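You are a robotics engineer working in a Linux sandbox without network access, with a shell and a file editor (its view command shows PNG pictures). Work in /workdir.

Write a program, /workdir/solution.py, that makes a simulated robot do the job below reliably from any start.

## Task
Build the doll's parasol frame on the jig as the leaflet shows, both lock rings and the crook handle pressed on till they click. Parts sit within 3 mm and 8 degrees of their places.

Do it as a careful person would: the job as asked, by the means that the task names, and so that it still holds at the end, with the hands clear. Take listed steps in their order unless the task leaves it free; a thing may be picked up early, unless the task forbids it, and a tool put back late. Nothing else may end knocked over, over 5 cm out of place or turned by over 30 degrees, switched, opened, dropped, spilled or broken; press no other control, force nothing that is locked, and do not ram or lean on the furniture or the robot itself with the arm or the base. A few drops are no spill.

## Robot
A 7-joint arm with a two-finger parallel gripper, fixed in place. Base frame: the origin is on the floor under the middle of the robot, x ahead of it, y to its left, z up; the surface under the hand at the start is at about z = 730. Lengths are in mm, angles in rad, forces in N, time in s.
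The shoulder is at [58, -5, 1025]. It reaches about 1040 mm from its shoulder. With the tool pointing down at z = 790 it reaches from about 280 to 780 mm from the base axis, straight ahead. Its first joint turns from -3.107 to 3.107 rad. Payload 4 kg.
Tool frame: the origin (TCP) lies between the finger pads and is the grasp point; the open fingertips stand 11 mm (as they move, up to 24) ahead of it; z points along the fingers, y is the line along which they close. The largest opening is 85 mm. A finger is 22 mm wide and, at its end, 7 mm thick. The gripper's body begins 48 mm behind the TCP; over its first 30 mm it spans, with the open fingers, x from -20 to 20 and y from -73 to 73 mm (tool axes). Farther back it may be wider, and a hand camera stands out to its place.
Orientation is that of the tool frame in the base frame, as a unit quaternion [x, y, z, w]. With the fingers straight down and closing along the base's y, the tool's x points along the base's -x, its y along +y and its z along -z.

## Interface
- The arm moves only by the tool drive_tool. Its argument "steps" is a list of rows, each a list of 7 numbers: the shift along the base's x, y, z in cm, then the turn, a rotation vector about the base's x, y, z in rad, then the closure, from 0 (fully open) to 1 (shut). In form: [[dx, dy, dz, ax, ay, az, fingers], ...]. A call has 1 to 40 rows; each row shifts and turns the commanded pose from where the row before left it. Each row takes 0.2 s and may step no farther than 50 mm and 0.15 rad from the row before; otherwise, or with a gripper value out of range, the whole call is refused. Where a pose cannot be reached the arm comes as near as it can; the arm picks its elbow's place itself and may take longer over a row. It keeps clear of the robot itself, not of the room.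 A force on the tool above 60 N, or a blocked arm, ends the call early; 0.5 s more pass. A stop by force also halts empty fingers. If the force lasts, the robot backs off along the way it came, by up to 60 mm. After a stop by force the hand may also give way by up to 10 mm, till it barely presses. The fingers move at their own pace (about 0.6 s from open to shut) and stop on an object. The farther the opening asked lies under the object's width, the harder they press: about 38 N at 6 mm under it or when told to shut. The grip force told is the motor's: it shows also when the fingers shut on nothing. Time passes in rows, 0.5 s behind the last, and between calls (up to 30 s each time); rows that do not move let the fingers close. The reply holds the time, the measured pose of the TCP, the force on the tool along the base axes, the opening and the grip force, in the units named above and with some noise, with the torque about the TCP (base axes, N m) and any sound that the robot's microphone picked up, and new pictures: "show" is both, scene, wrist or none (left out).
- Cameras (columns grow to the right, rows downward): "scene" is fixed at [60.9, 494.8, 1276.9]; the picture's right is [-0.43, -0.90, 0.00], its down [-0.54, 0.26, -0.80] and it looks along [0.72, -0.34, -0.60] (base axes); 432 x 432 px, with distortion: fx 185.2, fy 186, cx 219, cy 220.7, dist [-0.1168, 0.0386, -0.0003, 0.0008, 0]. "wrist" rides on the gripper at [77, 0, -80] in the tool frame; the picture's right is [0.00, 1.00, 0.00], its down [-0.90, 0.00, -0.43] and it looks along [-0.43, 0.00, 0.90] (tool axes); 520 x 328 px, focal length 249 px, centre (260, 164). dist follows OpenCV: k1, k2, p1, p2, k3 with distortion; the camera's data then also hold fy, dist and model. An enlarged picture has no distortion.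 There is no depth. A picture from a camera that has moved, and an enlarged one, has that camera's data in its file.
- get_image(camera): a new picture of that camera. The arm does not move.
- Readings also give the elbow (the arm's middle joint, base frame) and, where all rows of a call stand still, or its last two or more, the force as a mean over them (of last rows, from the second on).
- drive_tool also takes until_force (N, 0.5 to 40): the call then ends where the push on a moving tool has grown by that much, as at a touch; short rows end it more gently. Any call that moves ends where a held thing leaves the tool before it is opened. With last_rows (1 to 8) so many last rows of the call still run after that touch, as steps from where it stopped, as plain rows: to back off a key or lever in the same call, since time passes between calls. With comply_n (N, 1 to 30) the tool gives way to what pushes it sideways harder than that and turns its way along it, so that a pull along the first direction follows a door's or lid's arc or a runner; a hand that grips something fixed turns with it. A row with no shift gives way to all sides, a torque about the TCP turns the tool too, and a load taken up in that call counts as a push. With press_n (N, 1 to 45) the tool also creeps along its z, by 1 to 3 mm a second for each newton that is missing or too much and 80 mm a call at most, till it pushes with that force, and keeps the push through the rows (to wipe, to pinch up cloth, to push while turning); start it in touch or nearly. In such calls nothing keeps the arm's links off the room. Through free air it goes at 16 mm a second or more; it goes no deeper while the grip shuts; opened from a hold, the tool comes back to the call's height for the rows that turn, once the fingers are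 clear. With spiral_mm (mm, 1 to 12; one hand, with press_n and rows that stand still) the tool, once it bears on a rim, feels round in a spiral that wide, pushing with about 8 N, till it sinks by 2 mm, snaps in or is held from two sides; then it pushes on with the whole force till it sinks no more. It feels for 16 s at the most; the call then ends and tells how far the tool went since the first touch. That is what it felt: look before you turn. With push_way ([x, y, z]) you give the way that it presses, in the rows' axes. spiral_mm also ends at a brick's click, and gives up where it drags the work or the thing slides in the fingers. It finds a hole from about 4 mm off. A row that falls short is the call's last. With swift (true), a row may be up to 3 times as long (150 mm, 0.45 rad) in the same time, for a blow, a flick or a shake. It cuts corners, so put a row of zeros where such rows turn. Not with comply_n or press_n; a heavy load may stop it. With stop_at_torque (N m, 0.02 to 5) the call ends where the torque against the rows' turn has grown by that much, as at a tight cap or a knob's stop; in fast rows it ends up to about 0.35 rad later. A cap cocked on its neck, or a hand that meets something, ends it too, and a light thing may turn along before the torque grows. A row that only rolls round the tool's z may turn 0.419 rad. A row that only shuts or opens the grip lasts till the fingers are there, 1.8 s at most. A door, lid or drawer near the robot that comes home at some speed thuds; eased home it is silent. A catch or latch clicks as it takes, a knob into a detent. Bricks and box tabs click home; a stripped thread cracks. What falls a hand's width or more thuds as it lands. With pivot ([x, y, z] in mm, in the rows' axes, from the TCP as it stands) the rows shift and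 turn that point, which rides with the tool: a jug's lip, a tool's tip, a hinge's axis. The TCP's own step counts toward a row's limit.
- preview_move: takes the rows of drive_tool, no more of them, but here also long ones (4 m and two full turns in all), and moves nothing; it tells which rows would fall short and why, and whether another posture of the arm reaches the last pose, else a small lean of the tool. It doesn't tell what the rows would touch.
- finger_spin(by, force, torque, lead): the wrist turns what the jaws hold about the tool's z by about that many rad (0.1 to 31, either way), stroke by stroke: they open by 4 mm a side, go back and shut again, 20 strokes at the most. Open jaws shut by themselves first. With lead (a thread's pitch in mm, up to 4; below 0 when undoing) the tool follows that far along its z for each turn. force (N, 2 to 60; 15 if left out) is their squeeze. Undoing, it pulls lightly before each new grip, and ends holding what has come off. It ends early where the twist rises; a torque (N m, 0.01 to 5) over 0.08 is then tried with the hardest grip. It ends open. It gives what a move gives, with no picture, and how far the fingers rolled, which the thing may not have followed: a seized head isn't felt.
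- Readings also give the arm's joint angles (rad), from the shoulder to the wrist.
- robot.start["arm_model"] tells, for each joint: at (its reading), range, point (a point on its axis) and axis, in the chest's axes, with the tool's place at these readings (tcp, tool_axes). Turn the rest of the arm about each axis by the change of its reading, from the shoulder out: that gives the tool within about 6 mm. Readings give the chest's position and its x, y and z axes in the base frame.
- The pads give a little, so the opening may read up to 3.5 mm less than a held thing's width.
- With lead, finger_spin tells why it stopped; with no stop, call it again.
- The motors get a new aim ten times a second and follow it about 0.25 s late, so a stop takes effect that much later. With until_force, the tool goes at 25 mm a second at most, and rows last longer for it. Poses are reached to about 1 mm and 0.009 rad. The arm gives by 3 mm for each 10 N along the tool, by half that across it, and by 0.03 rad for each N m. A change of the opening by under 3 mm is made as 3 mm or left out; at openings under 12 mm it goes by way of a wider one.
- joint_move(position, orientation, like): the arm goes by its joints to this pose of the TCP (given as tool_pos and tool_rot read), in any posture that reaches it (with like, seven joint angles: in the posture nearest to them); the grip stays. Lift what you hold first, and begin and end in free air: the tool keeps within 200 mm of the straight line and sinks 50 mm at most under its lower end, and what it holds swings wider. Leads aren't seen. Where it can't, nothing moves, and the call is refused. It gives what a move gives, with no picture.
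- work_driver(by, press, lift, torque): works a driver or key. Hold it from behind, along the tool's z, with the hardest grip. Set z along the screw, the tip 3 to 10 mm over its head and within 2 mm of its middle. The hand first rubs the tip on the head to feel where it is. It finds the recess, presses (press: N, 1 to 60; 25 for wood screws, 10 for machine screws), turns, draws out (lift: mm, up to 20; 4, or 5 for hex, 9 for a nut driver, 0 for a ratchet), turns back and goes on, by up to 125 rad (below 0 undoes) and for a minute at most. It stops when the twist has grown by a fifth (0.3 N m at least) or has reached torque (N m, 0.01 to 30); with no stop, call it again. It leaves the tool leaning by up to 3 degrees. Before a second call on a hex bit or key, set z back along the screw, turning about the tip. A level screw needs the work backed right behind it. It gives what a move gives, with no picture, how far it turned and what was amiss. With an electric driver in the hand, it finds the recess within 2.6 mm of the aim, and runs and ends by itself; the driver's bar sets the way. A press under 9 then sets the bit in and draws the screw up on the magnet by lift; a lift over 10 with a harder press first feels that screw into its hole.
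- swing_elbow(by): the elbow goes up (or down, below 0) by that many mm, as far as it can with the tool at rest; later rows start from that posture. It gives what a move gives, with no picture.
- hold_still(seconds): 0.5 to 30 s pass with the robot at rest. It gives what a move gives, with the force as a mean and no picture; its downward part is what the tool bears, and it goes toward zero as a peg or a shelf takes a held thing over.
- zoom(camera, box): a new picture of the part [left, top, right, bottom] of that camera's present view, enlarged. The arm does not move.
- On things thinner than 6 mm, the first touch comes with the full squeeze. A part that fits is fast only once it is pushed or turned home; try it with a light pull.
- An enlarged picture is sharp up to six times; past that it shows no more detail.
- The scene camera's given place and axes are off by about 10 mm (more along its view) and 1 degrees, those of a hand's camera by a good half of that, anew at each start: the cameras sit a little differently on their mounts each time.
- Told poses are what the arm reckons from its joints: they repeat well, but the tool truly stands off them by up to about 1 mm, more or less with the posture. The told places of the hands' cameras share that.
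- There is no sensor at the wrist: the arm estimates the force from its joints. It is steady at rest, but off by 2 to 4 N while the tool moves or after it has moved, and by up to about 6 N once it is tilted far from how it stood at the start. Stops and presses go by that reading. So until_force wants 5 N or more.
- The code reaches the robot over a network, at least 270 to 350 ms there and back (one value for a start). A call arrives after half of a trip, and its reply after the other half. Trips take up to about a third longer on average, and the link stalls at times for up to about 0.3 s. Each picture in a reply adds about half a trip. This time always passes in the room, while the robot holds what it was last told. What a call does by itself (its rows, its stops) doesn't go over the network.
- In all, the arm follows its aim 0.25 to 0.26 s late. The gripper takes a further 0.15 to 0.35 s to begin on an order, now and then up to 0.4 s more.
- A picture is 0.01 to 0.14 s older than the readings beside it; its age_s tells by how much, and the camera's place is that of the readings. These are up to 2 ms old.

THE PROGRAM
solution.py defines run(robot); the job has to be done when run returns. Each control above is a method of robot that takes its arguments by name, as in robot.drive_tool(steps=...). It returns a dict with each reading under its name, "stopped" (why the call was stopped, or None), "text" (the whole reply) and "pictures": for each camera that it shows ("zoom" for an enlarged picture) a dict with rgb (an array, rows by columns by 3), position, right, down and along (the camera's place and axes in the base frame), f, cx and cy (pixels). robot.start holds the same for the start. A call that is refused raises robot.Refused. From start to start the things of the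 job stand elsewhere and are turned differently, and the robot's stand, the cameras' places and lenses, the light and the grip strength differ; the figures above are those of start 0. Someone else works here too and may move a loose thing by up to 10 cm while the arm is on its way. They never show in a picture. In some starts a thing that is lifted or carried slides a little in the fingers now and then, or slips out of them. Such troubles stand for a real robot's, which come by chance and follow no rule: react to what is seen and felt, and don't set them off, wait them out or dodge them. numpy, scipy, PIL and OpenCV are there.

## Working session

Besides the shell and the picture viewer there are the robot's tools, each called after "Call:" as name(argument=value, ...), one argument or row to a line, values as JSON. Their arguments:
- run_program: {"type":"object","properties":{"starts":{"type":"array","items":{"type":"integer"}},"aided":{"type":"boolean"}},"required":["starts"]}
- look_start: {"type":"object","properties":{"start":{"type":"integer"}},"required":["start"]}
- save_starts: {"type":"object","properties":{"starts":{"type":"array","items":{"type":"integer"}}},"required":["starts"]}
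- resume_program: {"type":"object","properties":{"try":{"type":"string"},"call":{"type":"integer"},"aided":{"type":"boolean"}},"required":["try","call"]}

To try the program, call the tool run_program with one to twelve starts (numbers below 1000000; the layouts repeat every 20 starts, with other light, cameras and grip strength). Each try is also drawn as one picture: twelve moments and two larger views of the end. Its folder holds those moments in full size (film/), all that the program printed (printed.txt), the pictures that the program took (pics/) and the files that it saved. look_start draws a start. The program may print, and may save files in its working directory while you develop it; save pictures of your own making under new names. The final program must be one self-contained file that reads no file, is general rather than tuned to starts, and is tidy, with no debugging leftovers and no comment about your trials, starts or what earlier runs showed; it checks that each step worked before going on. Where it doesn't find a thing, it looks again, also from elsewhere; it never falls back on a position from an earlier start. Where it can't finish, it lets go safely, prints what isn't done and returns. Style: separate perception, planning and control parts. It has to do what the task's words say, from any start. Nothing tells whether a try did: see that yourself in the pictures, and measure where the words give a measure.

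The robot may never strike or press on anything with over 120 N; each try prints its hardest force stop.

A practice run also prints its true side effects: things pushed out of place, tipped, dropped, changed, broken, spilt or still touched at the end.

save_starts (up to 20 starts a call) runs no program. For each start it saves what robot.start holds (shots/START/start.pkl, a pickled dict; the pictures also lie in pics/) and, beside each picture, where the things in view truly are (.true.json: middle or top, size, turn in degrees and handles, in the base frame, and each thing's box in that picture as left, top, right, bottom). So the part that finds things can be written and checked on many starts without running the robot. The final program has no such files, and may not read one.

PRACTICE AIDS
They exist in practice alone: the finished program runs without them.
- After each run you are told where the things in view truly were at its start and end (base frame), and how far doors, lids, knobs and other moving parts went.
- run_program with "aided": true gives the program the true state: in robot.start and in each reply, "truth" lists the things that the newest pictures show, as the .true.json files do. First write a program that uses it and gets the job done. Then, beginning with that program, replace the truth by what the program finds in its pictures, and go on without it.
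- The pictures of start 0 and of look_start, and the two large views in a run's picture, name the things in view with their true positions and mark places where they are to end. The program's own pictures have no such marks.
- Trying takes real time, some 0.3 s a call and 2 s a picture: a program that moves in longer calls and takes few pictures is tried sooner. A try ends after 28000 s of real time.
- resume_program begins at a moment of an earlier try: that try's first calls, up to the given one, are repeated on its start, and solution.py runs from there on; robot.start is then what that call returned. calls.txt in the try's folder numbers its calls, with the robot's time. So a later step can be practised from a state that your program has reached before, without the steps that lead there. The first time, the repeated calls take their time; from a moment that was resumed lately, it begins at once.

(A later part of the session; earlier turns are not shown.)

```bash
cd /workdir && cat src/60_job.py
```

```text
# ======================================================================================
# Control: taking and placing parts
# ======================================================================================

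LOCAL_SLACK = (0.5, 0.5, 0.3, 0, 0, 0)
TOUCH, LIGHT_TOUCH = 8.0, 5.0
ARM_STIFFNESS, PAD_GIVE = 1.8, 0.1  # N per mm, mm per N
REST_HEIGHT = 25.0
TOPPLING = 103 * DEG
DITHER = ((0, 0), (0, 0), (-1, 0), (1, 0), (0, 1), (0, -1))


class Handler(Scout):
    """Takes parts, measures how they sit in the hand, and sets them down."""

    def __init__(self, arm):
        super().__init__(arm)
        self.grip, self.dithers = None, iter(())

    def lose(self, part, reason):
        """Forgets where the part is."""
        self.forget(part)
        return Setback(f"the {part.kind.name} {reason}")

    def check_hold(self):
        if self.held and (self.arm.slipped or self.arm.opening < max(self.grip.width - 4, 0.5 * self.grip.width)):
            raise self.lose(self.held, "slipped out of the fingers")

    def take(self, part, way):
        """Grips the part and gets it out from where it lies."""
        arm, grip = self.arm, way.grip
        arm.ask_opening(grip.opening)
        self.travel(way.path)
        part.pose = way.pose
        if not follow_up(part, arm.picture(apply(part.pose, part.shape.corners), 8), self.things()):
            raise self.lose(part, "isn't where it was")
        if apart(part.kind, part.pose, way.pose) > 4.5:
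            self.recheck(part)
            raise Setback(f"the {part.kind.name} has shifted")
        hover, tool = approach(raised(part.pose @ grip.pose, -grip.sink))
        arm.move(hover, 10)
        touched = arm.drive(along([hover, tool], 5)[1:] + [tool], until_force=TOUCH)
        if touched and gap(arm.pose, tool)[0] > 2 + 2 * grip.sink:
            self.withdraw()
            raise self.lose(part, "or something near it was in the fingers' way")
        arm.squeeze(min(option.width for option in (grip, grip.settled) if option))
        grip = min(filter(None, (grip, grip.settled)), key=lambda option: abs(option.width - arm.opening))
        if abs(arm.opening - grip.width + 0.3) > 1.1 + 0.04 * grip.width:
            arm.set_opening(way.grip.opening)
            self.withdraw()
            raise self.lose(part, "doesn't sit in the fingers as it should")
        part.pose, part.in_hand = inverse(grip.pose), True
        self.grip, self.dithers = grip, iter(DITHER)
        for pose in shifted(arm.aim, way.exit)[1:]:
            arm.move(pose, 10)

    def drag(self, part):
        """Drags a part that can't be gripped to where there is more room, and sees how it lies there."""
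        arm, way = self.arm, plan_drag(part, self.things(part), self.arm.joints, self.chart)
        if way is None:
            raise self.lose(part, "lies where it can't be gripped")
        hover, start, end = way.path
        arm.ask_opening(0)
        self.travel(way.path)
        arm.drive(along([hover, raised(start, -3)], 4)[1:], until_force=LIGHT_TOUCH)
        stroke = along([arm.aim, end @ inverse(start) @ arm.aim], 4)
        arm.drive(stroke, press_n=LIGHT_TOUCH, push_way=[0, 0, -1], until_force=2 * TOUCH)
        arm.aim = arm.pose
        self.withdraw()
        part.pose = way.pose
        self.find_again(part, "isn't where it was dragged to")

    def find_again(self, part, reason):
        setback = self.lose(part, reason)
        if not self.identify(part.kind, apply(part.pose, part.kind.marks)):
            raise setback

    def sight(self, marks=()):
        """Measures how the part sits in the hand. Returns the jig as the same picture shows it."""
        part = self.held
        view = self.arm.picture(np.vstack([apply(self.arm.aim @ part.pose, part.shape.corners), *marks]), 4)
        part.pose = inverse(self.grip.pose)
        part.pose = follow_in_hand(part, view, self.things(), self.grip.width)
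        self.grip = replace(self.grip, pose=inverse(part.pose))
        jig = Body(JIG.shape, self.jig.pose, LOCAL_SLACK)
        fit([view], [part, jig], self.things(self.jig), 1.2 * view.scale_at(view.tool[:3, 3]))
        return jig

    def way_down(self, poses, height):
        """How to lower the held part, as it now sits in the hand, into one of the poses."""
        grip = Grip(inverse(self.held.pose), self.grip.width, 0, self.grip.play)
        return way_to_leave(poses, height, grip, Obstacles(self.things()), self.arm.joints)

    def lower(self, tool, tight=(), past=2.0):
        """Goes straight down past a tool pose until it feels a touch. Returns how high above the pose it ended."""
        heights = [self.arm.aim[2, 3] - tool[2, 3]]
        self.arm.move(raised(tool, heights[0]), 10)
        self.check_hold()
        while heights[-1] > -past:
            slow = any(-2 < heights[-1] - level < 6 for level in (*tight, 0))
            heights.append(max(heights[-1] - (1.3 if slow else 5), -past))
        self.arm.drive([raised(tool, height) for height in heights[1:]], until_force=TOUCH)
        self.check_hold()
        return self.arm.pose[2, 3] - tool[2, 3]

    def release(self, tool, pose):
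        """Opens the fingers at this tool pose, where the part has the given pose, and draws them off."""
        part = self.held
        self.arm.drive(along([self.arm.aim, tool], 5)[1:] + [tool])
        self.arm.set_opening(self.grip.opening)
        part.pose, part.in_hand = pose, False

    def withdraw(self):
        """Draws the hand off: upwards or, if something is in that way, back along the fingers."""
        arm, obstacles, hand = self.arm, Obstacles(self.things()), hand_bodies(self.arm.opening)
        goals = approach(arm.aim)[0], arm.aim @ shift(z=-HOVER)
        arm.move(max(goals, key=lambda goal: obstacles.room_on(along([arm.aim, goal], 4), hand, 0)), 15)

    def resting_places(self, part):
        for poses, suits in resting_places(part.kind, self.chart, self.fixtures, self.things(part)):
            yield part.kind.with_twins(poses), suits

    def set_down(self, preferred=()):
        """Sets the held part down, in a preferred pose or where else it can be taken anew, and sees how it lies."""
        part = self.held
        for poses in itertools.chain([preferred], (poses for poses, _ in self.resting_places(part))):
            way = self.way_down(poses, REST_HEIGHT)
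            if way:
                break
        else:
            self.let_go()
            raise Setback(f"the {part.kind.name} had no good place to rest")
        self.travel(way.path)
        self.sight()
        tool = way.pose @ inverse(part.pose)
        self.release(raised(tool, max(self.lower(tool), 0)), way.pose)
        self.withdraw()
        if min(tilt_of(way.pose @ twin) for twin in part.kind.twins) > 5 * DEG:
            self.find_again(part, "isn't where it was set down")

    def rest_anew(self, pickup, places):
        """Moves a part to the first of these sets of resting places that it can be taken to, if there is one."""
        for poses, suits in places:
            way = pickup.way_to(poses, REST_HEIGHT, suits)
            if way:
                self.take(pickup.part, way)
                self.set_down(poses)
                return True
        return False

    def turn_over(self, ring):
        """Lays a ring on the table, then stands it on its edge, leaning so far that it falls on its other face."""
        others, leaning = self.things(ring), RING.resting(turn_y(-TOPPLING))
        free = free_places(self.chart, others, 3 * RING.radius)
        on_edge = [([place @ leaning for place in places], None) for places in free]
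        for places in (self.resting_places(ring), on_edge):
            self.rest_anew(Pickup(ring, others, self.arm.joints), places)

    def let_go(self):
        """Lays whatever the fingers hold on the bare table."""
        arm = self.arm
        places = next(iter(free_places(self.chart, self.things(), 50)), None)
        if places is None:
            raise Setback("there is no room on the table")
        tools = [raised(place, 28) @ tool_axes(0) for place in places]
        tool = min(tools, key=lambda tool: easiest_posture(tool, arm.joints)[0])
        self.travel([raised(tool, 90), tool])
        arm.drive(along([arm.aim, tool], 4)[1:], until_force=TOUCH)
        arm.set_opening(arm.opening + 15)
        self.last_seen = arm.pose[:3, 3]
        if self.held:
            self.forget(self.held)
        self.withdraw()


# ======================================================================================
# The job
# ======================================================================================

ATTEMPTS = 8
SEATED, NEARLY_SEATED = 2.5, 4.5
RING_CATCH = 3.0  # A lock ring that stops higher than this rests on something other than its catch.


@dataclass(eq=False)
class Step:
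    """A part's place on the jig: how high above it the part is lined up, at which heights its way down gets tight,
    how far above it the part may stop and yet be got there, whether it must be pressed home till it clicks,
    and along how many ribs it may point."""
    kind: Kind
    place: np.ndarray
    height: float
    tight: tuple = ()
    leeway: float = SEATED
    clicks: bool = False
    directions: int = 1


def on_stick(kind, z, tight, gap_above=7.0, **manner):
    return Step(kind, shift(z=z), STICK_TOP + gap_above - z, tuple(level - z for level in tight), **manner)


def spokes(kind, z, slope):
    place = shift(PIN_RADIUS, 0, z) @ turn_y(slope)
    return [Step(kind, turn_z(k * SIXTH) @ place, 22.0, (7,), NEARLY_SEATED) for k in range(6)]


LEAFLET_STEPS = [
    on_stick(NOTCH, 34, (200, 170)),
    *spokes(RIB, 44.5, 0.3 * DEG),
    on_stick(RING, 48.5, (58,), leeway=NEARLY_SEATED, clicks=True),
    on_stick(SLEEVE, 58, (200, 170)),
    on_stick(RUNNER, 80, (200, 170)),
    *spokes(STRETCHER, 90.5, 28 * DEG),
    on_stick(RING, 94.5, (124,), leeway=NEARLY_SEATED, clicks=True),
    on_stick(CUP, 160, (190,)),
    on_stick(COLLAR, 173, (200,), gap_above=14),
    on_stick(CROOK, 184, (200,), gap_above=20, leeway=10, clicks=True, directions=6),
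]


class Builder(Handler):
    """Works through the leaflet's steps."""

    @property
    def left(self):
        return [step for step in LEAFLET_STEPS if step not in self.done]

    def loose(self, kind):
        """The parts of a kind that are still to be placed; first those that have strayed, as they may be in the way."""
        parts = [part for part in self.parts if part.kind is kind and part not in self.done.values()]
        return sorted(parts, key=lambda part: (not part.stray, norm(part.middle[:2] - SHOULDER[:2])))

    def goals(self, step):
        """The poses in which a part fills the step's place, that of the leaflet first.
        A rod's pin follows its hub's slot."""
        goal = self.jig.pose @ step.place
        if isinstance(step.kind, Rod):
            hub = next(part for part in self.done.values() if part.kind is (NOTCH if step.kind is RIB else RUNNER))
            aside = PIN_RADIUS * wrap(yaw_of(hub.pose) - yaw_of(goal), SIXTH)
            goal = goal @ shift(y=aside) @ turn_z(-aside / (118 if step.kind is RIB else 84))
        return [goal @ turn_z(k * SIXTH) @ twin for k in range(step.directions) for twin in step.kind.twins]

    def fetch(self, step):
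        """Takes a part for the step with a grip that lets it be put in its place, by way of other grips if need be."""
        for _ in range(5):
            parts = self.loose(step.kind)
            if not parts:
                raise Setback(f"no {step.kind.name} is to be seen")
            for part, play in itertools.product(parts, (12, 6)):
                pickup = Pickup(part, self.things(part), self.arm.joints, play)
                way = pickup.way_to(self.goals(step), step.height, lambda grip: grip.settled is None)
                if way:
                    return self.take(part, way)
                if self.rest_anew(pickup, self.resting_places(part)):
                    break
            else:
                self.drag(parts[0])
        raise Setback(f"no good grip on the {step.kind.name} was found")

    def put(self, step):
        """Lines the held part up over its place and seats it there."""
        part, tracked = self.held, False
        marks = circle(140, 40, 6) if isinstance(step.kind, Rod) else circle(6, STICK_TOP - 12, 4)
        for dither in self.dithers:
            goals = self.goals(step)
            way = self.way_down(goals[:len(part.kind.twins)], step.height) or self.way_down(goals, step.height)
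            if way is None:
                break
            self.travel(way.path)
            jig = self.sight([apply(self.jig.pose, marks)])
            offset = jig.pose @ inverse(self.jig.pose)
            tool = offset @ way.pose @ shift(*dither) @ inverse(part.pose)
            off, askew = gap(tool, way.path[1])
            if tracked or (jig.score > FIXTURE_SCORE and gap(jig.pose, self.jig.pose)[0] < 1.7):
                if off > 4 or askew > 3 * DEG:
                    continue
                if self.seat(step, tool, way.pose):
                    return self.check_place(step, part, offset)
                self.arm.move(raised(self.arm.aim, (tool - self.arm.aim)[2, 3] + step.height), 10)
            if not tracked:
                self.track_jig()
                tracked = True
        self.set_down()
        raise Setback(f"the {part.kind.name} wouldn't go into its place")

    def seat(self, step, tool, pose):
        """Lowers the held part into its place, presses it if it is to click and the grip is firm, and lets it go.
        Tells whether it got there. If it hasn't clicked, it is left there to be pushed home with the fingertips."""
        arm, part = self.arm, self.held
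        above = self.lower(tool, step.tight)
        if above > min(step.leeway, NEARLY_SEATED) and not isinstance(step.kind, Rod):
            tool = shift(*(arm.pose - tool)[:2, 3]) @ tool  # A chamfer may have led it aside: go on from there.
            above = self.lower(tool, step.tight)
        pressing = step.clicks and self.grip.firm and above < NEARLY_SEATED
        home = self.press(tool) if pressing else not step.clicks
        if above > (RING_CATCH if step.kind is RING and not home else step.leeway):
            return False
        self.release(arm.aim if pressing else raised(tool, max(above - 0.5, 0)), pose)
        if home:
            self.done[step], arm.clicked = part, False
        self.withdraw()
        if pressing and "pop" in arm.heard:
            raise self.lose(part, "has come off again")
        return True

    def press(self, tool):
        """Pushes down, harder each time, until there has been a click.
        As the fingers may slide, they ease off where they end."""
        arm = self.arm
        for force in (27, 34, 40):
            depths = np.arange((tool - arm.aim)[2, 3] + 1, force / ARM_STIFFNESS + 3, 1.5)
            arm.drive([raised(tool, -depth) for depth in depths], until_force=force)
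            eased = raised(arm.pose, PAD_GIVE * max(arm.reply["force"][2], 0))
            arm.drive(along([arm.aim, eased], 5)[1:] + [eased])
            if arm.clicked:
                return True
            self.check_hold()
        return False

    def check_place(self, step, part, offset):
        there, pose = self.shows([self.arm.picture(apply(part.pose, part.shape.corners))], part, offset @ part.pose)
        if not (there or (step.clicks and step in self.done) or self.recheck(part)):
            raise Setback(f"the {part.kind.name} didn't stay in its place")
        if there and part.kind.turns > 1:
            part.pose = part.pose @ turn_z(wrap(yaw_of(pose) - yaw_of(part.pose)))

    def finish_in_place(self, step):
        """Sees whether parts have got to their places already; pushes one home that is there but hasn't clicked."""
        for part in self.loose(step.kind):
            if step.clicks:
                goal = min(self.goals(step), key=lambda goal: gap(goal, part.pose)[1])
                above = (part.pose - goal)[2, 3]
                if above < 12 and apart(part.kind, part.pose, raised(goal, above)) < 3:
                    return self.push_home(step, part, goal)
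            else:
                for other in self.left:
                    if other.kind is part.kind and apart(part.kind, part.pose, self.goals(other)[0]) < 3:
                        self.done[other] = part

    def push_home(self, step, part, goal):
        """Presses a part home with the fingertips.
        A lock ring looks the same either way up, but catches only one way."""
        way = way_to_push(part.kind, goal, Obstacles(self.things(part)), self.arm.joints)
        if way is None:
            return
        self.travel(way.path)
        self.arm.set_opening(way.grip.width)
        self.lower(way.path[1])
        if self.press(way.path[1]):
            self.done[step], part.pose, self.arm.clicked = part, goal, False
        self.withdraw()
        self.check_place(step, part, np.eye(4))
        if step.kind is RING and step not in self.done:
            self.turn_over(part)
            raise Setback("the lock ring went home without a click")

    def inspect(self):
        """Makes sure that the rods which a lock ring is about to hold are all in their places."""
        step = self.left[0]
        self.review(self.track_jig())
        if self.left[0] is not step:
            raise Setback(f"a {self.left[0].kind.name} is out of its place")

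    def advance(self):
        """Does the first step that isn't done."""
        if not self.left:
            return
        step = self.left[0]
        if not self.held and step.kind is RING:
            self.inspect()
        if not self.held:
            self.finish_in_place(step)
        if step not in self.done:
            if not self.held:
                self.fetch(step)
            self.put(step)

    def look_in_place(self):
        """Sees whether a missing part has fallen into the place that it was meant for."""
        for step in self.left[:1]:
            if step.kind in self.missing():
                self.admit(self.examine(Part(step.kind.shape, self.goals(step)[0], kind=step.kind), True))

    def recover(self):
        """Gets clear after a setback, and finds what has gone missing."""
        arm = self.arm
        with contextlib.suppress(Setback):
            self.check_hold()
        caught = arm.gripping and not self.held
        if caught and Obstacles(self.things()).room_on([arm.pose], hand_bodies(arm.asked_opening)[:1], 4) < 4:
            arm.set_opening(self.grip.opening)  # The fingers may have shut on the stick, or on whatever else is there.
        if arm.aim[2, 3] < TABLE_Z + 300:
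            arm.move(raised(arm.aim, 30), 10)
        if self.parts and not self.held:
            if arm.gripping and arm.opening > arm.asked_opening + 1.5:
                self.let_go()
            if self.last_seen is not None and norm((self.last_seen - self.jig.pose[:3, 3])[:2]) < 220:
                self.track_jig()
                self.look_in_place()
            self.find_missing(self.last_seen)

    def persist(self, action):
        """Does something; after a setback, recovers and tries it again."""
        for attempt in range(ATTEMPTS):
            try:
                if attempt:
                    self.recover()
                return action()
            except Setback as setback:
                reason = setback
                print(f"Setback: {reason}")
        raise Impasse(reason)

    def build(self):
        self.persist(self.survey)
        for _ in range(2 * len(LEAFLET_STEPS)):
            self.persist(self.advance)

    def stand_clear(self):
        """Empties the hand and takes it away from all things."""
        with contextlib.suppress(Setback):
            self.check_hold()
        with contextlib.suppress(Setback):
            if self.held:
                self.let_go()
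        with contextlib.suppress(Setback):
            self.arm.move(raised(self.arm.aim, 60))


def run(robot):
    builder = Builder(Arm(robot))
    try:
        builder.build()
    except Exception as reason:
        print(f"Stopped: {reason}")
    builder.stand_clear()
    print("Not done: " + ", ".join(step.kind.name for step in builder.left) if builder.left else "The frame is built.")
```

```bash
cd /workdir && cat src/45_handling.py
```

```text
# ======================================================================================
# Planning: grips, the ways to and from the parts' places, and viewpoints
# ======================================================================================

HOVER, LIFT_OFF = 38.0, 3.0
STEEPEST = 62 * DEG
PAD_ROOM, BULK_ROOM = 0.6, 3.0


@dataclass
class Way:
    """How the hand takes or leaves a part that has this pose: its path down, the posture that it needs,
    and the shifts by which it gets the part out."""
    grip: Grip
    pose: np.ndarray
    path: list
    joints: np.ndarray
    cost: float
    exit: tuple = ()


def easiest_posture(tool, joints):
    """What it costs to hold the tool at this pose, coming from these joints, and the posture for it."""
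    options = postures(tool) if tool[2, 2] < -np.cos(STEEPEST) else []
    if not len(options):
        return UNUSABLE, joints
    costs = strain(options, *forward(options)) + 0.2 * np.abs(options - joints).max(1)
    return costs.min(), options[costs.argmin()]


def crowding(obstacles, path, opening):
    """What it costs to pass this near to the things around."""
    pads, bulk = hand_bodies(opening)
    poses = along(path, 6)[::-1]
    if obstacles.room_on(poses, [pads], 2, PAD_ROOM) < PAD_ROOM:
        return UNUSABLE
    room = obstacles.room_on(poses, [bulk], 14, BULK_ROOM)
    return UNUSABLE if room < BULK_ROOM else ((14 - room) / 8) ** 2


def unreachable(way):
    """What it costs if no posture gets through the way's path."""
    return UNUSABLE * (work_strain(way.path) >= UNUSABLE)


def cheapest(ways, extra_cost):
    """The best usable way; extra_cost is slow, and is asked only about ways that may still win."""
    best = None
    for way in sorted(ways, key=lambda way: way.cost):
        if way.cost >= (UNUSABLE if best is None else best.cost - 0.3):
            break
        way.cost += extra_cost(way)
        if way.cost < (UNUSABLE if best is None else best.cost):
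            best = way
    return best


def approach(tool):
    """The path down to a grip, along the pads' faces."""
    across = tool[:3, 1]
    return [shift(*(HOVER * unit(UP - across * across[2]))) @ tool, tool]


def ways_at(poses, grip, joints, path_to):
    for pose in poses:
        tool = pose @ grip.pose
        cost, posture = easiest_posture(tool, joints)
        if cost < UNUSABLE:
            yield Way(grip, pose, path_to(tool), posture, cost + 6 * tool[2, 1] ** 2)


def way_to_leave(poses, height, grip, others, joints):
    """The best way to lower a part, held with this grip, from that height into one of the poses."""
    def extra_cost(way):
        opened = crowding(others, approach(way.path[1]), grip.opening)
        if opened >= UNUSABLE or unreachable(way):
            return UNUSABLE
        return max(opened, crowding(others, way.path, grip.width))

    return cheapest(ways_at(poses, grip, joints, lambda tool: [raised(tool, height), tool]), extra_cost)


def way_to_push(kind, pose, others, joints):
    """The best way to bring the fingertips down on a part that is to be pressed into this pose."""
    poses = [pose @ twin for twin in kind.twins]
    ways = [way for push in kind.pushes for way in ways_at(poses, push, joints, approach)]
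    return cheapest(ways, lambda way: crowding(others, way.path, way.grip.width) + unreachable(way))


def shifted(pose, shifts):
    return [pose] + [shift(*step) @ pose for step in shifts]


def snag(part, obstacles, shifts):
    """How much deeper than at first a part gets into other things as it goes by these shifts."""
    itself = [Body(part.shape, np.eye(4))]
    start = raised(part.pose, LIFT_OFF)
    path = along(shifted(start, shifts), 4)
    return max(obstacles.room_on([start], itself, 0) - obstacles.room_on(path, itself, 0), 0)


def exits(part, obstacles):
    """The ways out for a part, with their costs: straight up or, if something lies over it, after a slide."""
    ways = [(snag(part, obstacles, [80 * UP]), 0, (HOVER * UP,))]
    if ways[0][0] > 0.7:
        slides = [length * heading(angle) for length in (8, 18, 32, 50) for angle in np.arange(0, 360, 30) * DEG]
        slides += [side * length * part.pose[:3, 0]
                   for length in (15, 35, 60) for side in (1, -1) if side * part.pose[2, 0] > -0.1]
        ways += [(snag(part, obstacles, [slide, slide + 80 * UP]), 1 + norm(slide) / 25,
                  (LIFT_OFF * UP, LIFT_OFF * UP + slide, HOVER * UP + slide)) for slide in slides]
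    return sorted(((3 * depth + cost, shifts) for depth, cost, shifts in ways), key=lambda way: way[0])[:6]


class Pickup:
    """The ways to take a part from among the other things, worked out as they are needed."""

    def __init__(self, part, others, joints, play=12.0):
        self.part, self.itself, self.others, self.joints = part, Obstacles([part]), Obstacles(others), joints
        grips = [replace(grip, play=min(grip.play, play)) for grip in part.kind.grips_at(part.pose)]
        self.grips = sorted(grips, key=lambda grip: grip.cost)
        self.exits = exits(part, self.others)
        self.way_with = functools.cache(self._way_with)

    def _way_with(self, grip):
        def extra_cost(way):
            path = approach(raised(way.path[1], grip.sink))
            opened = crowding(self.others, path, grip.opening)
            if opened >= UNUSABLE or crowding(self.itself, way.path, grip.opening) >= UNUSABLE:
                return UNUSABLE
            for cost, way.exit in self.exits:
                shut = crowding(self.others, shifted(path[1], way.exit)[::-1], grip.width)
                if shut < UNUSABLE and cost < self.exits[0][0] + 3:
                    return max(opened, shut) + cost - self.exits[0][0] + unreachable(way)
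            return UNUSABLE

        kind, pose = self.part.kind, self.part.pose
        level = pose if kind.turns else pose @ turn_z(bearing(pose[2]))
        poses = [pose] if isinstance(kind, Rod) else [level @ twin for twin in kind.twins]
        return cheapest(ways_at(poses, grip, self.joints, approach), extra_cost)

    def way_to(self, poses, height, suits=None):
        """The way to take the part, with a grip that suits, so that it can be lowered into one of the poses."""
        best, least, misses = None, UNUSABLE, 0
        levels = np.unique(np.round([pose[2] for pose in poses], 3).reshape(-1, 4), axis=0)
        for grip in filter(suits, self.grips):
            if grip.cost > least - 0.7 or misses > 40:
                break
            slants, pads = levels @ grip.pose[:, 2], apply(grip.pose, pads_shape(round(grip.opening)).corners)
            lowest = (pads @ levels[:, :3].T + levels[:, 3]).min(0)
            if not np.any((slants < -np.cos(STEEPEST)) & (lowest > TABLE_Z + PAD_ROOM)):
                continue
            take = self.way_with(grip)
            leave = take and way_to_leave(poses, height, grip, self.others, take.joints)
            misses += take is not None and leave is None and len(poses) > 2
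            if leave and grip.cost + take.cost + leave.cost < least:
                best, least = take, grip.cost + take.cost + leave.cost
        return best


def roomier(part, obstacles, chart):
    """The level shifts, with their costs, by which a part can slide to where taller things leave it more room."""
    points = apply(part.pose, skin(part.shape))
    tall = KDTree(obstacles.points[obstacles.points[:, 2] > points[:, 2].min() + 3, :2])

    def cramp(step):
        middle = part.middle + step
        hemmed_in = np.sqrt(np.mean(np.maximum(40 - tall.query((points + step)[:, :2])[0], 0) ** 2))
        near_edge = max(90 - chart.inland(middle[None])[0], 0)
        hard_to_reach = max(abs(norm((middle - SHOULDER)[:2]) - 490) - 150, 0)
        return hemmed_in / 2 + norm(step) / 40 + near_edge / 8 + hard_to_reach / 12

    steps = [length * heading(angle) for length in (14, 28, 45, 70) for angle in np.arange(0, 360, 15) * DEG]
    free = (step for step in sorted(steps, key=cramp) if snag(part, obstacles, [step]) < 0.7)
    return [(cramp(step), step) for step in itertools.islice(free, 8)]


def plan_drag(part, others, joints, chart):
    """How the shut fingertips, pressed on a part, can drag it to where it has more room.
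    The way's pose is where the part ends."""
    obstacles, itself, points = Obstacles(others), Obstacles([part]), apply(part.pose, skin(part.shape))
    tops = [point for point, near in zip(points, KDTree(points[:, :2]).query_ball_point(points[:, :2], 12))
            if point[2] > points[near, 2].max() - 0.5]
    steps, sides, ways = roomier(part, obstacles, chart), np.arange(0, 360, 30) * DEG, []
    for top, side, lean, aside in itertools.product(tops[::len(tops) // 8 + 1], sides, (0, 25), (0, 4, -4)):
        tool = shift(*top) @ tool_axes(side, lean * DEG) @ shift(-10 * np.sign(lean), aside, -fingertip(0))
        cost, posture = easiest_posture(tool, joints)
        if cost < UNUSABLE and (crowding(obstacles, [raised(tool, -1)], 0)
                                + crowding(itself, [raised(tool, 3)], 0) < UNUSABLE):
            cost += lean / 12 + abs(aside) / 4 + norm((top - part.middle)[:2]) / 30
            for cramp, step in steps:
                path = [raised(tool, HOVER), tool, shift(*step) @ tool]
                ways.append(Way(None, shift(*step) @ part.pose, path, posture, cost + cramp))

    def extra_cost(way):
        return crowding(obstacles, [*way.path, raised(way.path[-1], HOVER)], 0) + unreachable(way)

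    return cheapest(ways, extra_cost)


def free_places(chart, things, radius, half_length=0.0):
    """Sets of level poses, one for each yaw, that leave room on the bare table round a stretch of their x axes.
    They are well within reach and away from the table's edges; the first set is the best."""
    bare, places = chart.table.copy(), chart.places.reshape(-1, 2)
    for body in things:
        bare &= ~chart.footprint(apply(body.pose, body.shape.corners))
    rooms = cv2.distanceTransform(bare, cv2.DIST_L2, 5) * chart.cell
    places = places[(rooms.ravel() > radius) & (norm(places - SHOULDER[:2]) < 720)]
    remote = np.maximum(norm(places - SHOULDER[:2]) - 520, 0) + 3 * np.maximum(100 - chart.inland(places), 0)
    sets = [[], [], []]
    for yaw in np.arange(0, 360, 30) * DEG:
        room = np.min([chart.read(rooms, places + x * heading(yaw)[:2])
                       for x in np.linspace(-half_length, half_length, 7)], 0)
        cost = remote + 3 * np.maximum(radius + 40 - room, 0) + UNUSABLE * (room < radius)
        for poses in sets:
            if cost.min(initial=UNUSABLE) < UNUSABLE:
                poses.append(level_pose([*places[cost.argmin()], TABLE_Z], yaw))
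                cost[norm(places - poses[-1][:2, 3]) < 70] = UNUSABLE
    return list(filter(None, sets))


def overhangs(rod, slabs, things):
    """Poses in which a rod lies across a slab's edge with its plain end jutting out, rolled just so far that it
    falls upright when let go. Fingers that hold that end by the rod's top and bottom have room beside the slab."""
    poses, obstacles = [], Obstacles(things)
    bed = Shape().box((-8, rod.tip + 4), (-8, 8), (2, 25))
    for fixture, body in slabs:
        for start, end in zip(fixture.patch, np.roll(fixture.patch, -1, 0)):
            for point in np.linspace(start, end, int(norm(end - start) / 10))[2:-2]:
                edge = body.pose @ level_pose(point + fixture.level * UP, bearing(end - start) - np.pi / 2)
                place = edge @ shift(25 - rod.tip)
                if 300 < norm(apply(place, rod.middle)[:2] - SHOULDER[:2]) < 660 and obstacles.room(bed, place, 2) > 1:
                    poses += [place @ shift(rod.middle[0]) @ rod.resting(turn_x(roll * DEG)) for roll in (40, -40)]
    return poses


def resting_places(kind, chart, fixtures, things):
    """Sets of poses in which a part may be set down for a new grip, the more useful ones first.
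    Each comes with a test of the grips that suit it, if not all do."""
    radius, half_length = (35, kind.radius) if isinstance(kind, Rod) else (kind.radius + 25, 0.0)
    free = free_places(chart, things, radius, half_length)

    def on_table(attitudes, height=0.0):
        """A part that lies is easiest to set upright when its top points at the robot."""
        for places in free:
            poses = [raised(place, height) @ kind.resting(attitude) for place in places for attitude in attitudes]
            facing = [pose for pose in poses if pose[:2, 2] @ unit((SHOULDER - pose[:3, 3])[:2]) > 0.8]
            yield from ((some, None) for some in (facing, poses) if some)

    if isinstance(kind, Rod):
        obstacles = Obstacles([thing for thing in things if isinstance(thing, Part)])
        lanes = [fixtures[RACK].pose @ place for held, place in RACK.holds if held is kind]
        lanes = [lane for lane in lanes if obstacles.room(kind.shape, lane, 5) > 4]
        for lane in sorted(lanes, key=lambda lane: norm(lane[:2, 3] - SHOULDER[:2]))[:3]:
            yield [lane], lambda grip: grip.settled is None
        yield from on_table([np.eye(4)], 2.0)
        slabs = [(fixture, fixtures[fixture]) for fixture in (BOARD, RACK)]
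        yield overhangs(kind, slabs, things), lambda grip: grip.pose[0, 3] > kind.tip - 25
        yield from on_table([turn_x(roll * DEG) for roll in (90, -90, 135, -135)], 3.0)
    elif kind is CROOK:
        for height in (0.0, 6.0):
            yield from on_table([turn_x(np.pi / 2), turn_x(-np.pi / 2)], height)
        yield from on_table([turn_x(roll * DEG) @ turn_z(spin * DEG) for roll in (90, -90) for spin in (50, -50)], 4.0)
    else:
        safe_tilt = 0.6 * np.arctan2(kind.shape.corners[:, 0].max(), kind.middle[2])
        for tilt, height in ((0, 0.0), (0, 6.0), (safe_tilt, 5.0), (np.pi / 2, 0.0)):
            yield from on_table([turn_y(-tilt), turn_x(tilt)][:1 + (kind.turns > 0 and tilt > 0)], height)


def viewpoint(point, distance, side, elevation):
    """The tool's pose that shows the point from that side, a little above the fingers."""
    eye = point + distance * (heading(side) * np.cos(elevation) + UP * np.sin(elevation))
    axes = tool_axes(side, 76 * DEG - elevation)
    return shift(*(eye - apply(axes, NOMINAL_MOUNT[:3, 3]))) @ axes


def plan_view(point, distance, elevation, obstacles, joints, carried, side=None, avoid=()):
    """A free viewpoint that the arm gets to easily: near the given side, and away from the sides to avoid."""
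    ways = []
    for azimuth, slant, farther in itertools.product(np.arange(0, 360, 15) * DEG, (0, 15, -15), (1, 1.25, 1.6)):
        tool = viewpoint(point, farther * distance, azimuth, elevation + slant * DEG)
        cost = abs(slant) / 15 + 12 * (farther - 1)
        cost += sum(6 * max(0, 1 - abs(wrap(azimuth - other)) / 1.5) for other in avoid)
        ways.append(Way(None, tool, [tool], joints, cost + (0 if side is None else 4 * wrap(azimuth - side) ** 2)))

    def extra_cost(way):
        cost, eye = easiest_posture(way.pose, joints)[0], apply(way.pose, NOMINAL_MOUNT[:3, 3])
        if cost >= UNUSABLE or obstacles.room_on(way.path, carried, 21, 20) < 20:
            return UNUSABLE
        sight = point + np.linspace(0.2, 1, 25)[:, None] * (eye - point)
        return cost + 1.5 * any(body.shape.clearance(apply(inverse(body.pose), sight), 15).min() < 12
                                for body in obstacles.bodies)

    best = cheapest(ways, extra_cost)
    return best and best.pose
```

```bash
cd /workdir && cat src/55_scout.py; cat dev/mast.py; cat dev/r2.py
```

```text
# ======================================================================================
# Control: looking round
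# ======================================================================================

KIT = {NOTCH: 1, RUNNER: 1, CUP: 1, RING: 2, SLEEVE: 1, COLLAR: 1, CROOK: 1, RIB: 6, STRETCHER: 6}
WORKSPACE = (np.array([300.0, 200.0]), 850, 5)


class Scout:
    """Moves the hand's camera about, and keeps what is known of the things."""

    def __init__(self, arm):
        self.arm = arm
        self.fixtures, self.parts = {}, []
        self.chart, self.overviews = None, 0
        self.done, self.last_seen, self.barren = {}, None, []

    @property
    def held(self):
        return next((part for part in self.parts if part.in_hand), None)

    @property
    def jig(self):
        return self.fixtures[JIG]

    def things(self, without=None):
        return [body for body in [*self.fixtures.values(), *self.parts] if body is not without and not body.in_hand]

    def carried(self):
        opening = self.arm.opening if self.held else max(self.arm.opening, self.arm.asked_opening)
        return hand_bodies(opening) + [self.held] * (self.held is not None)

    def reach(self, work):
        """Goes round all known things to the first of these tool poses, in a posture fit for them all.
        Tells whether there was a way."""
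        arm, obstacles, may_swap = self.arm, Obstacles(self.things()), True
        for allowed, rise in ((130, 0), (30, 0), (30, 60)):
            clear = way_out(arm.aim, obstacles, self.carried())
            clear = raised(clear, rise * (clear[2, 3] < TABLE_Z + 300))
            if clear[2, 3] > arm.aim[2, 3] + 1:
                arm.move(clear, 10)
            arm.centre_elbow(allowed)
            route = RoutePlanner(arm.aim, arm.joints, work, obstacles, self.carried(), self.chart).best(may_swap)
            if route and arm.follow(route):
                return True
            may_swap = route is None
        return False

    def travel(self, work):
        if not self.reach(work):
            raise Setback("there is no free route")

    def look(self, points, distance, elevation, side=None, avoid=(), margin=6.0):
        """Goes to see the points from a free viewpoint."""
        points = np.atleast_2d(points)
        middle, obstacles = (points.min(0) + points.max(0)) / 2, Obstacles(self.things())
        for _ in range(3):
            pose = plan_view(middle, distance, elevation, obstacles, self.arm.joints, self.carried(), side, avoid)
            if pose is None:
                break
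            if self.reach([pose]):
                return self.arm.picture(points, margin)
            avoid = [*avoid, bearing(apply(pose, NOMINAL_MOUNT[:3, 3]) - middle)]
        raise Setback("there is no free viewpoint")

    def look_round(self, points, distance, elevations, margin, shunned=()):
        """Views of the points from different sides, and if possible not from the shunned ones."""
        views, middle = [], np.atleast_2d(points).mean(0)
        for elevation in elevations:
            taken = [bearing(view.eye - middle) for view in views]
            views.append(self.look(points, distance, elevation * DEG, avoid=[*taken, *shunned], margin=margin))
        return views

    def overview(self):
        """Charts the table from a fan of high viewpoints, each time from other ones."""
        if not self.held:
            self.arm.ask_opening(MAX_OPENING)
        wider, radius = 12 * (self.overviews % 4), (540, 470, 600)[self.overviews % 3]
        self.overviews += 1
        sides = np.arange(-42 - wider, 110 + wider, 25) * DEG
        if self.chart is not None and JIG in self.fixtures:
            table = self.chart.places[self.chart.table > 0]
            sides = [side for side in sides if norm(table - 600 * heading(side)[:2]).min() < 60]
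        if bearing(self.arm.aim[:3, 3]) > np.mean(sides):
            sides = sides[::-1]
        views = []
        for side in sides:
            place = radius * heading(side) + (TABLE_Z + 420) * UP
            self.travel([shift(*place) @ tool_axes(side + np.pi / 2, -25 * DEG)])
            views.append(self.arm.picture())
        self.arm.lens.balance(views)
        self.chart = Chart(views, *WORKSPACE)

    def survey(self):
        """Finds the fixtures and all parts."""
        for attempt in range(4):
            self.overview()
            matches = [(fixture, *self.chart.find_fixture(fixture)) for fixture in FIXTURES]
            found = {fixture: Body(fixture.shape, pose) for fixture, score, pose in matches if score > FIXTURE_SCORE}
            if len(found) == len(FIXTURES) or (attempt and {JIG, BOARD, RACK} <= set(found)):
                break
        else:
            raise Impasse("the jig, the board or the rack is nowhere to be seen")
        self.fixtures, self.parts = found, []
        views = self.calibrate()
        for fixture in (BOARD, RACK):
            views.append(self.measure(fixture))
            self.parts += [Part(kind.shape, found[fixture].pose @ place, kind=kind) for kind, place in fixture.holds]
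        if LEAFLET in found:
            found[LEAFLET].slack = (12, 20, 0, 0, 0, 0.04)
            fit(self.chart.views, [found[LEAFLET]], reach=10)
        self.jig.pose = nearest_sixth(self.jig.pose, found[BOARD].pose)
        self.chart = Chart(self.chart.views + views, *WORKSPACE)
        self.search(self.chart, 2)
        for _ in range(2):
            self.find_missing()

    def calibrate(self):
        """Finds the jig's exact pose, and how the camera truly sits on the hand."""
        self.jig.slack, lens_slack = (6, 6, 0, 0, 0, 0.04), [6, 6, 10, 0.012, 0.012, 0.012]
        fit(self.chart.views, [self.jig], reach=7, lens_slack=lens_slack, wobble=0.4)
        centre = apply(self.jig.pose, [0, 0, 110])
        views = [self.look(centre, distance, elevation * DEG, bearing(centre) + turned, margin=200)
                 for turned, distance, elevation in ((-2, 200, 52), (-0.9, 290, 62), (0.4, 190, 72), (1.9, 200, 48))]
        fit(views, [self.jig], reach=10, lens_slack=lens_slack, wobble=0.4)
        if self.jig.score < FIXTURE_SCORE:
            raise Setback("the jig doesn't look as it should")
        return views

    def measure(self, fixture):
        """Finds the exact pose of the board or the rack, and which way round it stands with its load of parts."""
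        body = self.fixtures[fixture]
        slab = Body(Shape().prism(fixture.patch, 0, fixture.level), body.pose, (6, 6, 0, 0, 0, 0.04))
        fit(self.chart.views, [slab], self.things(body), 6)
        loaded = Body(Shape().add(fixture.shape, np.eye(4)), slab.pose, (2, 2, 0, 0, 0, 0.01))
        for kind, place in fixture.holds:
            loaded.shape.add(kind.shape, place)
        view = self.look(apply(slab.pose, fixture.patch), 330, 80 * DEG, margin=50)
        best_fit([view], loaded, [slab.pose, slab.pose @ turn_z(np.pi)], self.things(body), 4)
        body.pose = loaded.pose
        return view

    def jig_in(self, chart):
        """The jig's pose as a chart shows it, turned as little as may be from its known one."""
        return nearest_sixth(chart.find_fixture(JIG)[1], self.jig.pose)

    def track_jig(self):
        """Looks at the jig and follows it, with all that is on it, if it has been pushed.
        Returns views that are lined up with it."""
        views = self.look_round(apply(self.jig.pose, [0, 0, 50]), 250, (68, 68), 150)
        others = [*self.things(self.jig), *filter(None, [self.held])]
        seen = Body(JIG.shape, self.jig.pose, (5, 5, 0, 0, 0, 0.04))
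        fit(views, [seen], others, 8, wobble=0.3)
        if seen.score < FIXTURE_SCORE:
            seen.pose = self.jig_in(Chart(views, self.jig.pose[:3, 3], 330, 4))
            fit(views, [seen], others, 8, wobble=0.3)
        if seen.score < FIXTURE_SCORE:
            self.overview()
            seen.pose = self.jig_in(self.chart)
            views = self.look_round(apply(seen.pose, [0, 0, 50]), 280, (68, 68), 150)
            fit(views, [seen], others, 8, wobble=0.3)
        if seen.score < FIXTURE_SCORE:
            raise Setback("the jig isn't to be seen")
        if np.max(np.divide(gap(seen.pose, self.jig.pose), (1.1, 0.008))) > 1:
            motion = seen.pose @ inverse(self.jig.pose)
            for body in (self.jig, *self.done.values()):
                body.pose = motion @ body.pose
        fit(views, [Body(JIG.shape, self.jig.pose)], others, 3, wobble=0.7)
        return views

    def missing(self):
        known = [part.kind for part in self.parts]
        return [kind for kind, count in KIT.items() for _ in range(count - known.count(kind))]

    def forget(self, part):
        self.last_seen = apply(self.arm.pose @ part.pose if part.in_hand else part.pose, part.kind.middle)
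        self.parts.remove(part)
        self.barren = []
        self.done = {step: other for step, other in self.done.items() if other is not part}

    def find_missing(self, near=None):
        """Finds the parts whose places aren't known: first round a given place, then all over the table."""
        if near is not None and self.missing():
            near = np.r_[near[:2], TABLE_Z + 30]
            views = self.look_round(near, 270, (70, 66, 66), 300)
            self.review(views)
            self.search(Chart(views, near, 260, 3), 2, near)
        if self.missing():
            self.overview()
            self.search(self.chart, min(self.overviews, 4), near)

    def search(self, chart, tries, near=None):
        """Looks closely at the places where the chart shows the colours of missing parts:
        first those near a given place, last those that have been looked at in vain."""
        def promise(kind, score, place):
            letdowns = sum(other is kind and norm((spot - place)[:2]) < 40 for other, spot in self.barren)
            return score * 0.5 ** letdowns / (1 if near is None else 1 + (norm((place - near)[:2]) / 300) ** 2)

        for kind in self.missing():
            known = self.parts + [body for fixture, body in self.fixtures.items() if fixture is LEAFLET]
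            clues = [clues_in(view, kind, known, self.chart.table_in(view)) for view in chart.views]
            for _, place in sorted(chart.spots(kind, clues), key=lambda spot: -promise(kind, *spot))[:tries]:
                points = find_bar(kind, chart.views, clues, place) if isinstance(kind, Rod) else place[None]
                if self.identify(kind, points):
                    break
                self.barren.append((kind, place))

    def look_closely(self, kind, points, margin, count, earlier=()):
        """Close views of a part at these points (its middle, or a rod's ends), from other sides than earlier ones."""
        shunned = [bearing(view.eye - points.mean(0)) for view in earlier]
        if isinstance(kind, Rod):
            shunned += [bearing(points[0] - points[1]), bearing(points[1] - points[0])]
            return self.look_round(points, 150 + 0.6 * kind.radius, (60, 60)[:count], margin, shunned)
        return self.look_round(points, 150 + 1.5 * kind.radius, (70, 60)[-count:], 1.3 * kind.radius + margin, shunned)

    def identify(self, kind, points):
        """Looks closely at these points; if such a part lies there, it is added to the known ones."""
        try:
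            views = self.look_closely(kind, points, 22, 2)
            part = locate(kind, views, points.mean(0), self.things())
            if part:
                views += self.look_closely(kind, apply(part.pose, kind.marks), 16, 1, views)
                part = polish(part, views, self.things())
        except Setback:
            return False
        return self.admit(part)

    def admit(self, part):
        """Adds a part that has been seen to the known ones, unless it is one of them."""
        if part is None or any(other.kind is part.kind and apart(part.kind, part.pose, other.pose) < 3
                               for other in self.parts):
            return False
        self.parts.append(replace(part, stray=True))
        return True

    def unsecured(self):
        """The parts that a knock may shift: the loose ones, and the rods that no lock ring holds yet."""
        rings = sum(step.kind is RING for step in self.done)
        return [part for part in self.parts if part not in self.done.values() or part.kind in (RIB, STRETCHER)[rings:]]

    def shows(self, views, part, pose):
        """Whether the views show the part in this pose. Also gives the pose in which it fits them best."""
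        kind = part.kind
        slack = slack_for(kind, (1, 1, 1.5, 0.02, 0.6 / kind.radius, 1.2 / kind.radius))
        seen = Part(part.shape, pose, slack, kind=kind)
        worth = judge(seen, views, self.things(part), 2)
        return worth > kind.agreement and apart(kind, seen.pose, pose) < 3.5, seen.pose

    def review(self, views):
        """Looks closely at the unsecured parts that these views don't show where they are thought to be."""
        for part in self.unsecured():
            points = apply(part.pose, part.kind.paint[0][1])
            good = [view for view in views if view.scale_at(part.middle) > 0.7
                    and np.mean(view.frames(view.project(points)) & ~view.hidden(points, self.things(part))) > 0.6]
            if good and not self.shows(good, part, part.pose)[0]:
                self.recheck(part)

    def examine(self, part, likely):
        """The part as close views show it at or near its pose, if they do.
        A likely pose is kept unless they speak against it."""
        views = self.look_closely(part.kind, apply(part.pose, part.kind.marks), 16, 2)
        return part if likely and self.shows(views, part, part.pose)[0] else polish(part, views, self.things(part))

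    def recheck(self, part):
        """Tells whether close views show a part in its known pose. If not, it is taken for loose or for missing."""
        seen = self.examine(part, part in self.done.values())
        if seen and apart(part.kind, seen.pose, part.pose) < 3.5:
            return True
        self.forget(part)
        self.admit(seen)
        return False
from devlib import *
def ray(run,px):
    d=json.load(open('/workdir/runs/%s/pics/000_scene.json'%run))
    K=np.array([[d['f'],0,d['cx']],[0,d.get('fy',d['f']),d['cy']],[0,0,1]])
    u=cv2.undistortPoints(np.array([[px]],float),K,np.array(d.get('dist',[0]*5),float))[0,0]
    return np.array(d['position']),unit(u[0]*np.array(d['right'])+u[1]*np.array(d['down'])+np.array(d['along']))
R=[ray('045_start204',(296,207)),ray('047_start4',(320,345)),ray('046_start211',(282,179)),ray('045_start205',(56,306)),ray('046_start213',(58,308))]
A=sum(np.eye(3)-np.outer(d,d) for p,d in R); b=sum((np.eye(3)-np.outer(d,d))@p for p,d in R); m=np.linalg.solve(A,b); print('base',m,[norm(np.cross(m-p,d)).round() for p,d in R])
for px in ((154,72),(170,95),(151,125),(154,242)):
    p,d=ray('046_start212',px); t=((m-p)[:2]@d[:2])/(d[:2]@d[:2]); print(px,p+t*d)
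import re
rows=[]
for f in glob.glob('/workdir/runs/03[7-9]*/log.txt')+glob.glob('/workdir/runs/04*/log.txt'):
    for l in open(f):
        k=re.search(r' q \[(.*)\]',l)
        if k: rows.append((f.split('/')[-2],l.split()[0],np.array(k.group(1).split(),float)))
q=np.array([r[2] for r in rows]); P,_,E=forward(q); d=norm(E[:,:2]-m[:2])
for i in np.argsort(d)[:14]: print(rows[i][:2],q[i],E[i].round(),d[i].round(),elbow_offset(P,E)[i].round())
print(np.percentile(d,[0.1,1,5,20]),len(d))


def run(robot):
    r = robot.hold_still(seconds=0.5); q = np.array(r['joint angles']); print(q, r['tool_pos'], r['elbow'])
    for d in ([0,0,1],[0,0,-1],[1,0,0],[-1,0,0],[0,1,0],[0,-1,0],[3,-3,0],[0,0,5],[3,3,3]):
        print(d, robot.preview_move(steps=[[*d,0,0,0,0.8]])['text'][:170])
    for a in (0.1,-0.1,0.5,-0.5):
        print('turn',a, robot.preview_move(steps=[[0,0,0,0,0,a,0.8]])['text'][:170])
    pose = shift(*r['tool_pos']); pose[:3,:3] = Rotation.from_quat(r['tool_rot']).as_matrix()
    o = postures(raised(pose,20)); o = o[np.sign(o[:,5])==np.sign(q[5])]; print(o[6])
    try:
        r = robot.joint_move(position=raised(pose,20)[:3,3].tolist(), orientation=r['tool_rot'], like=o[6].tolist()); print('jm', r['text'][:400])
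    except robot.Refused as e:
        print('refused', e)
        r = robot.swing_elbow(by=-20); print('swing', r['text'][:400])
```

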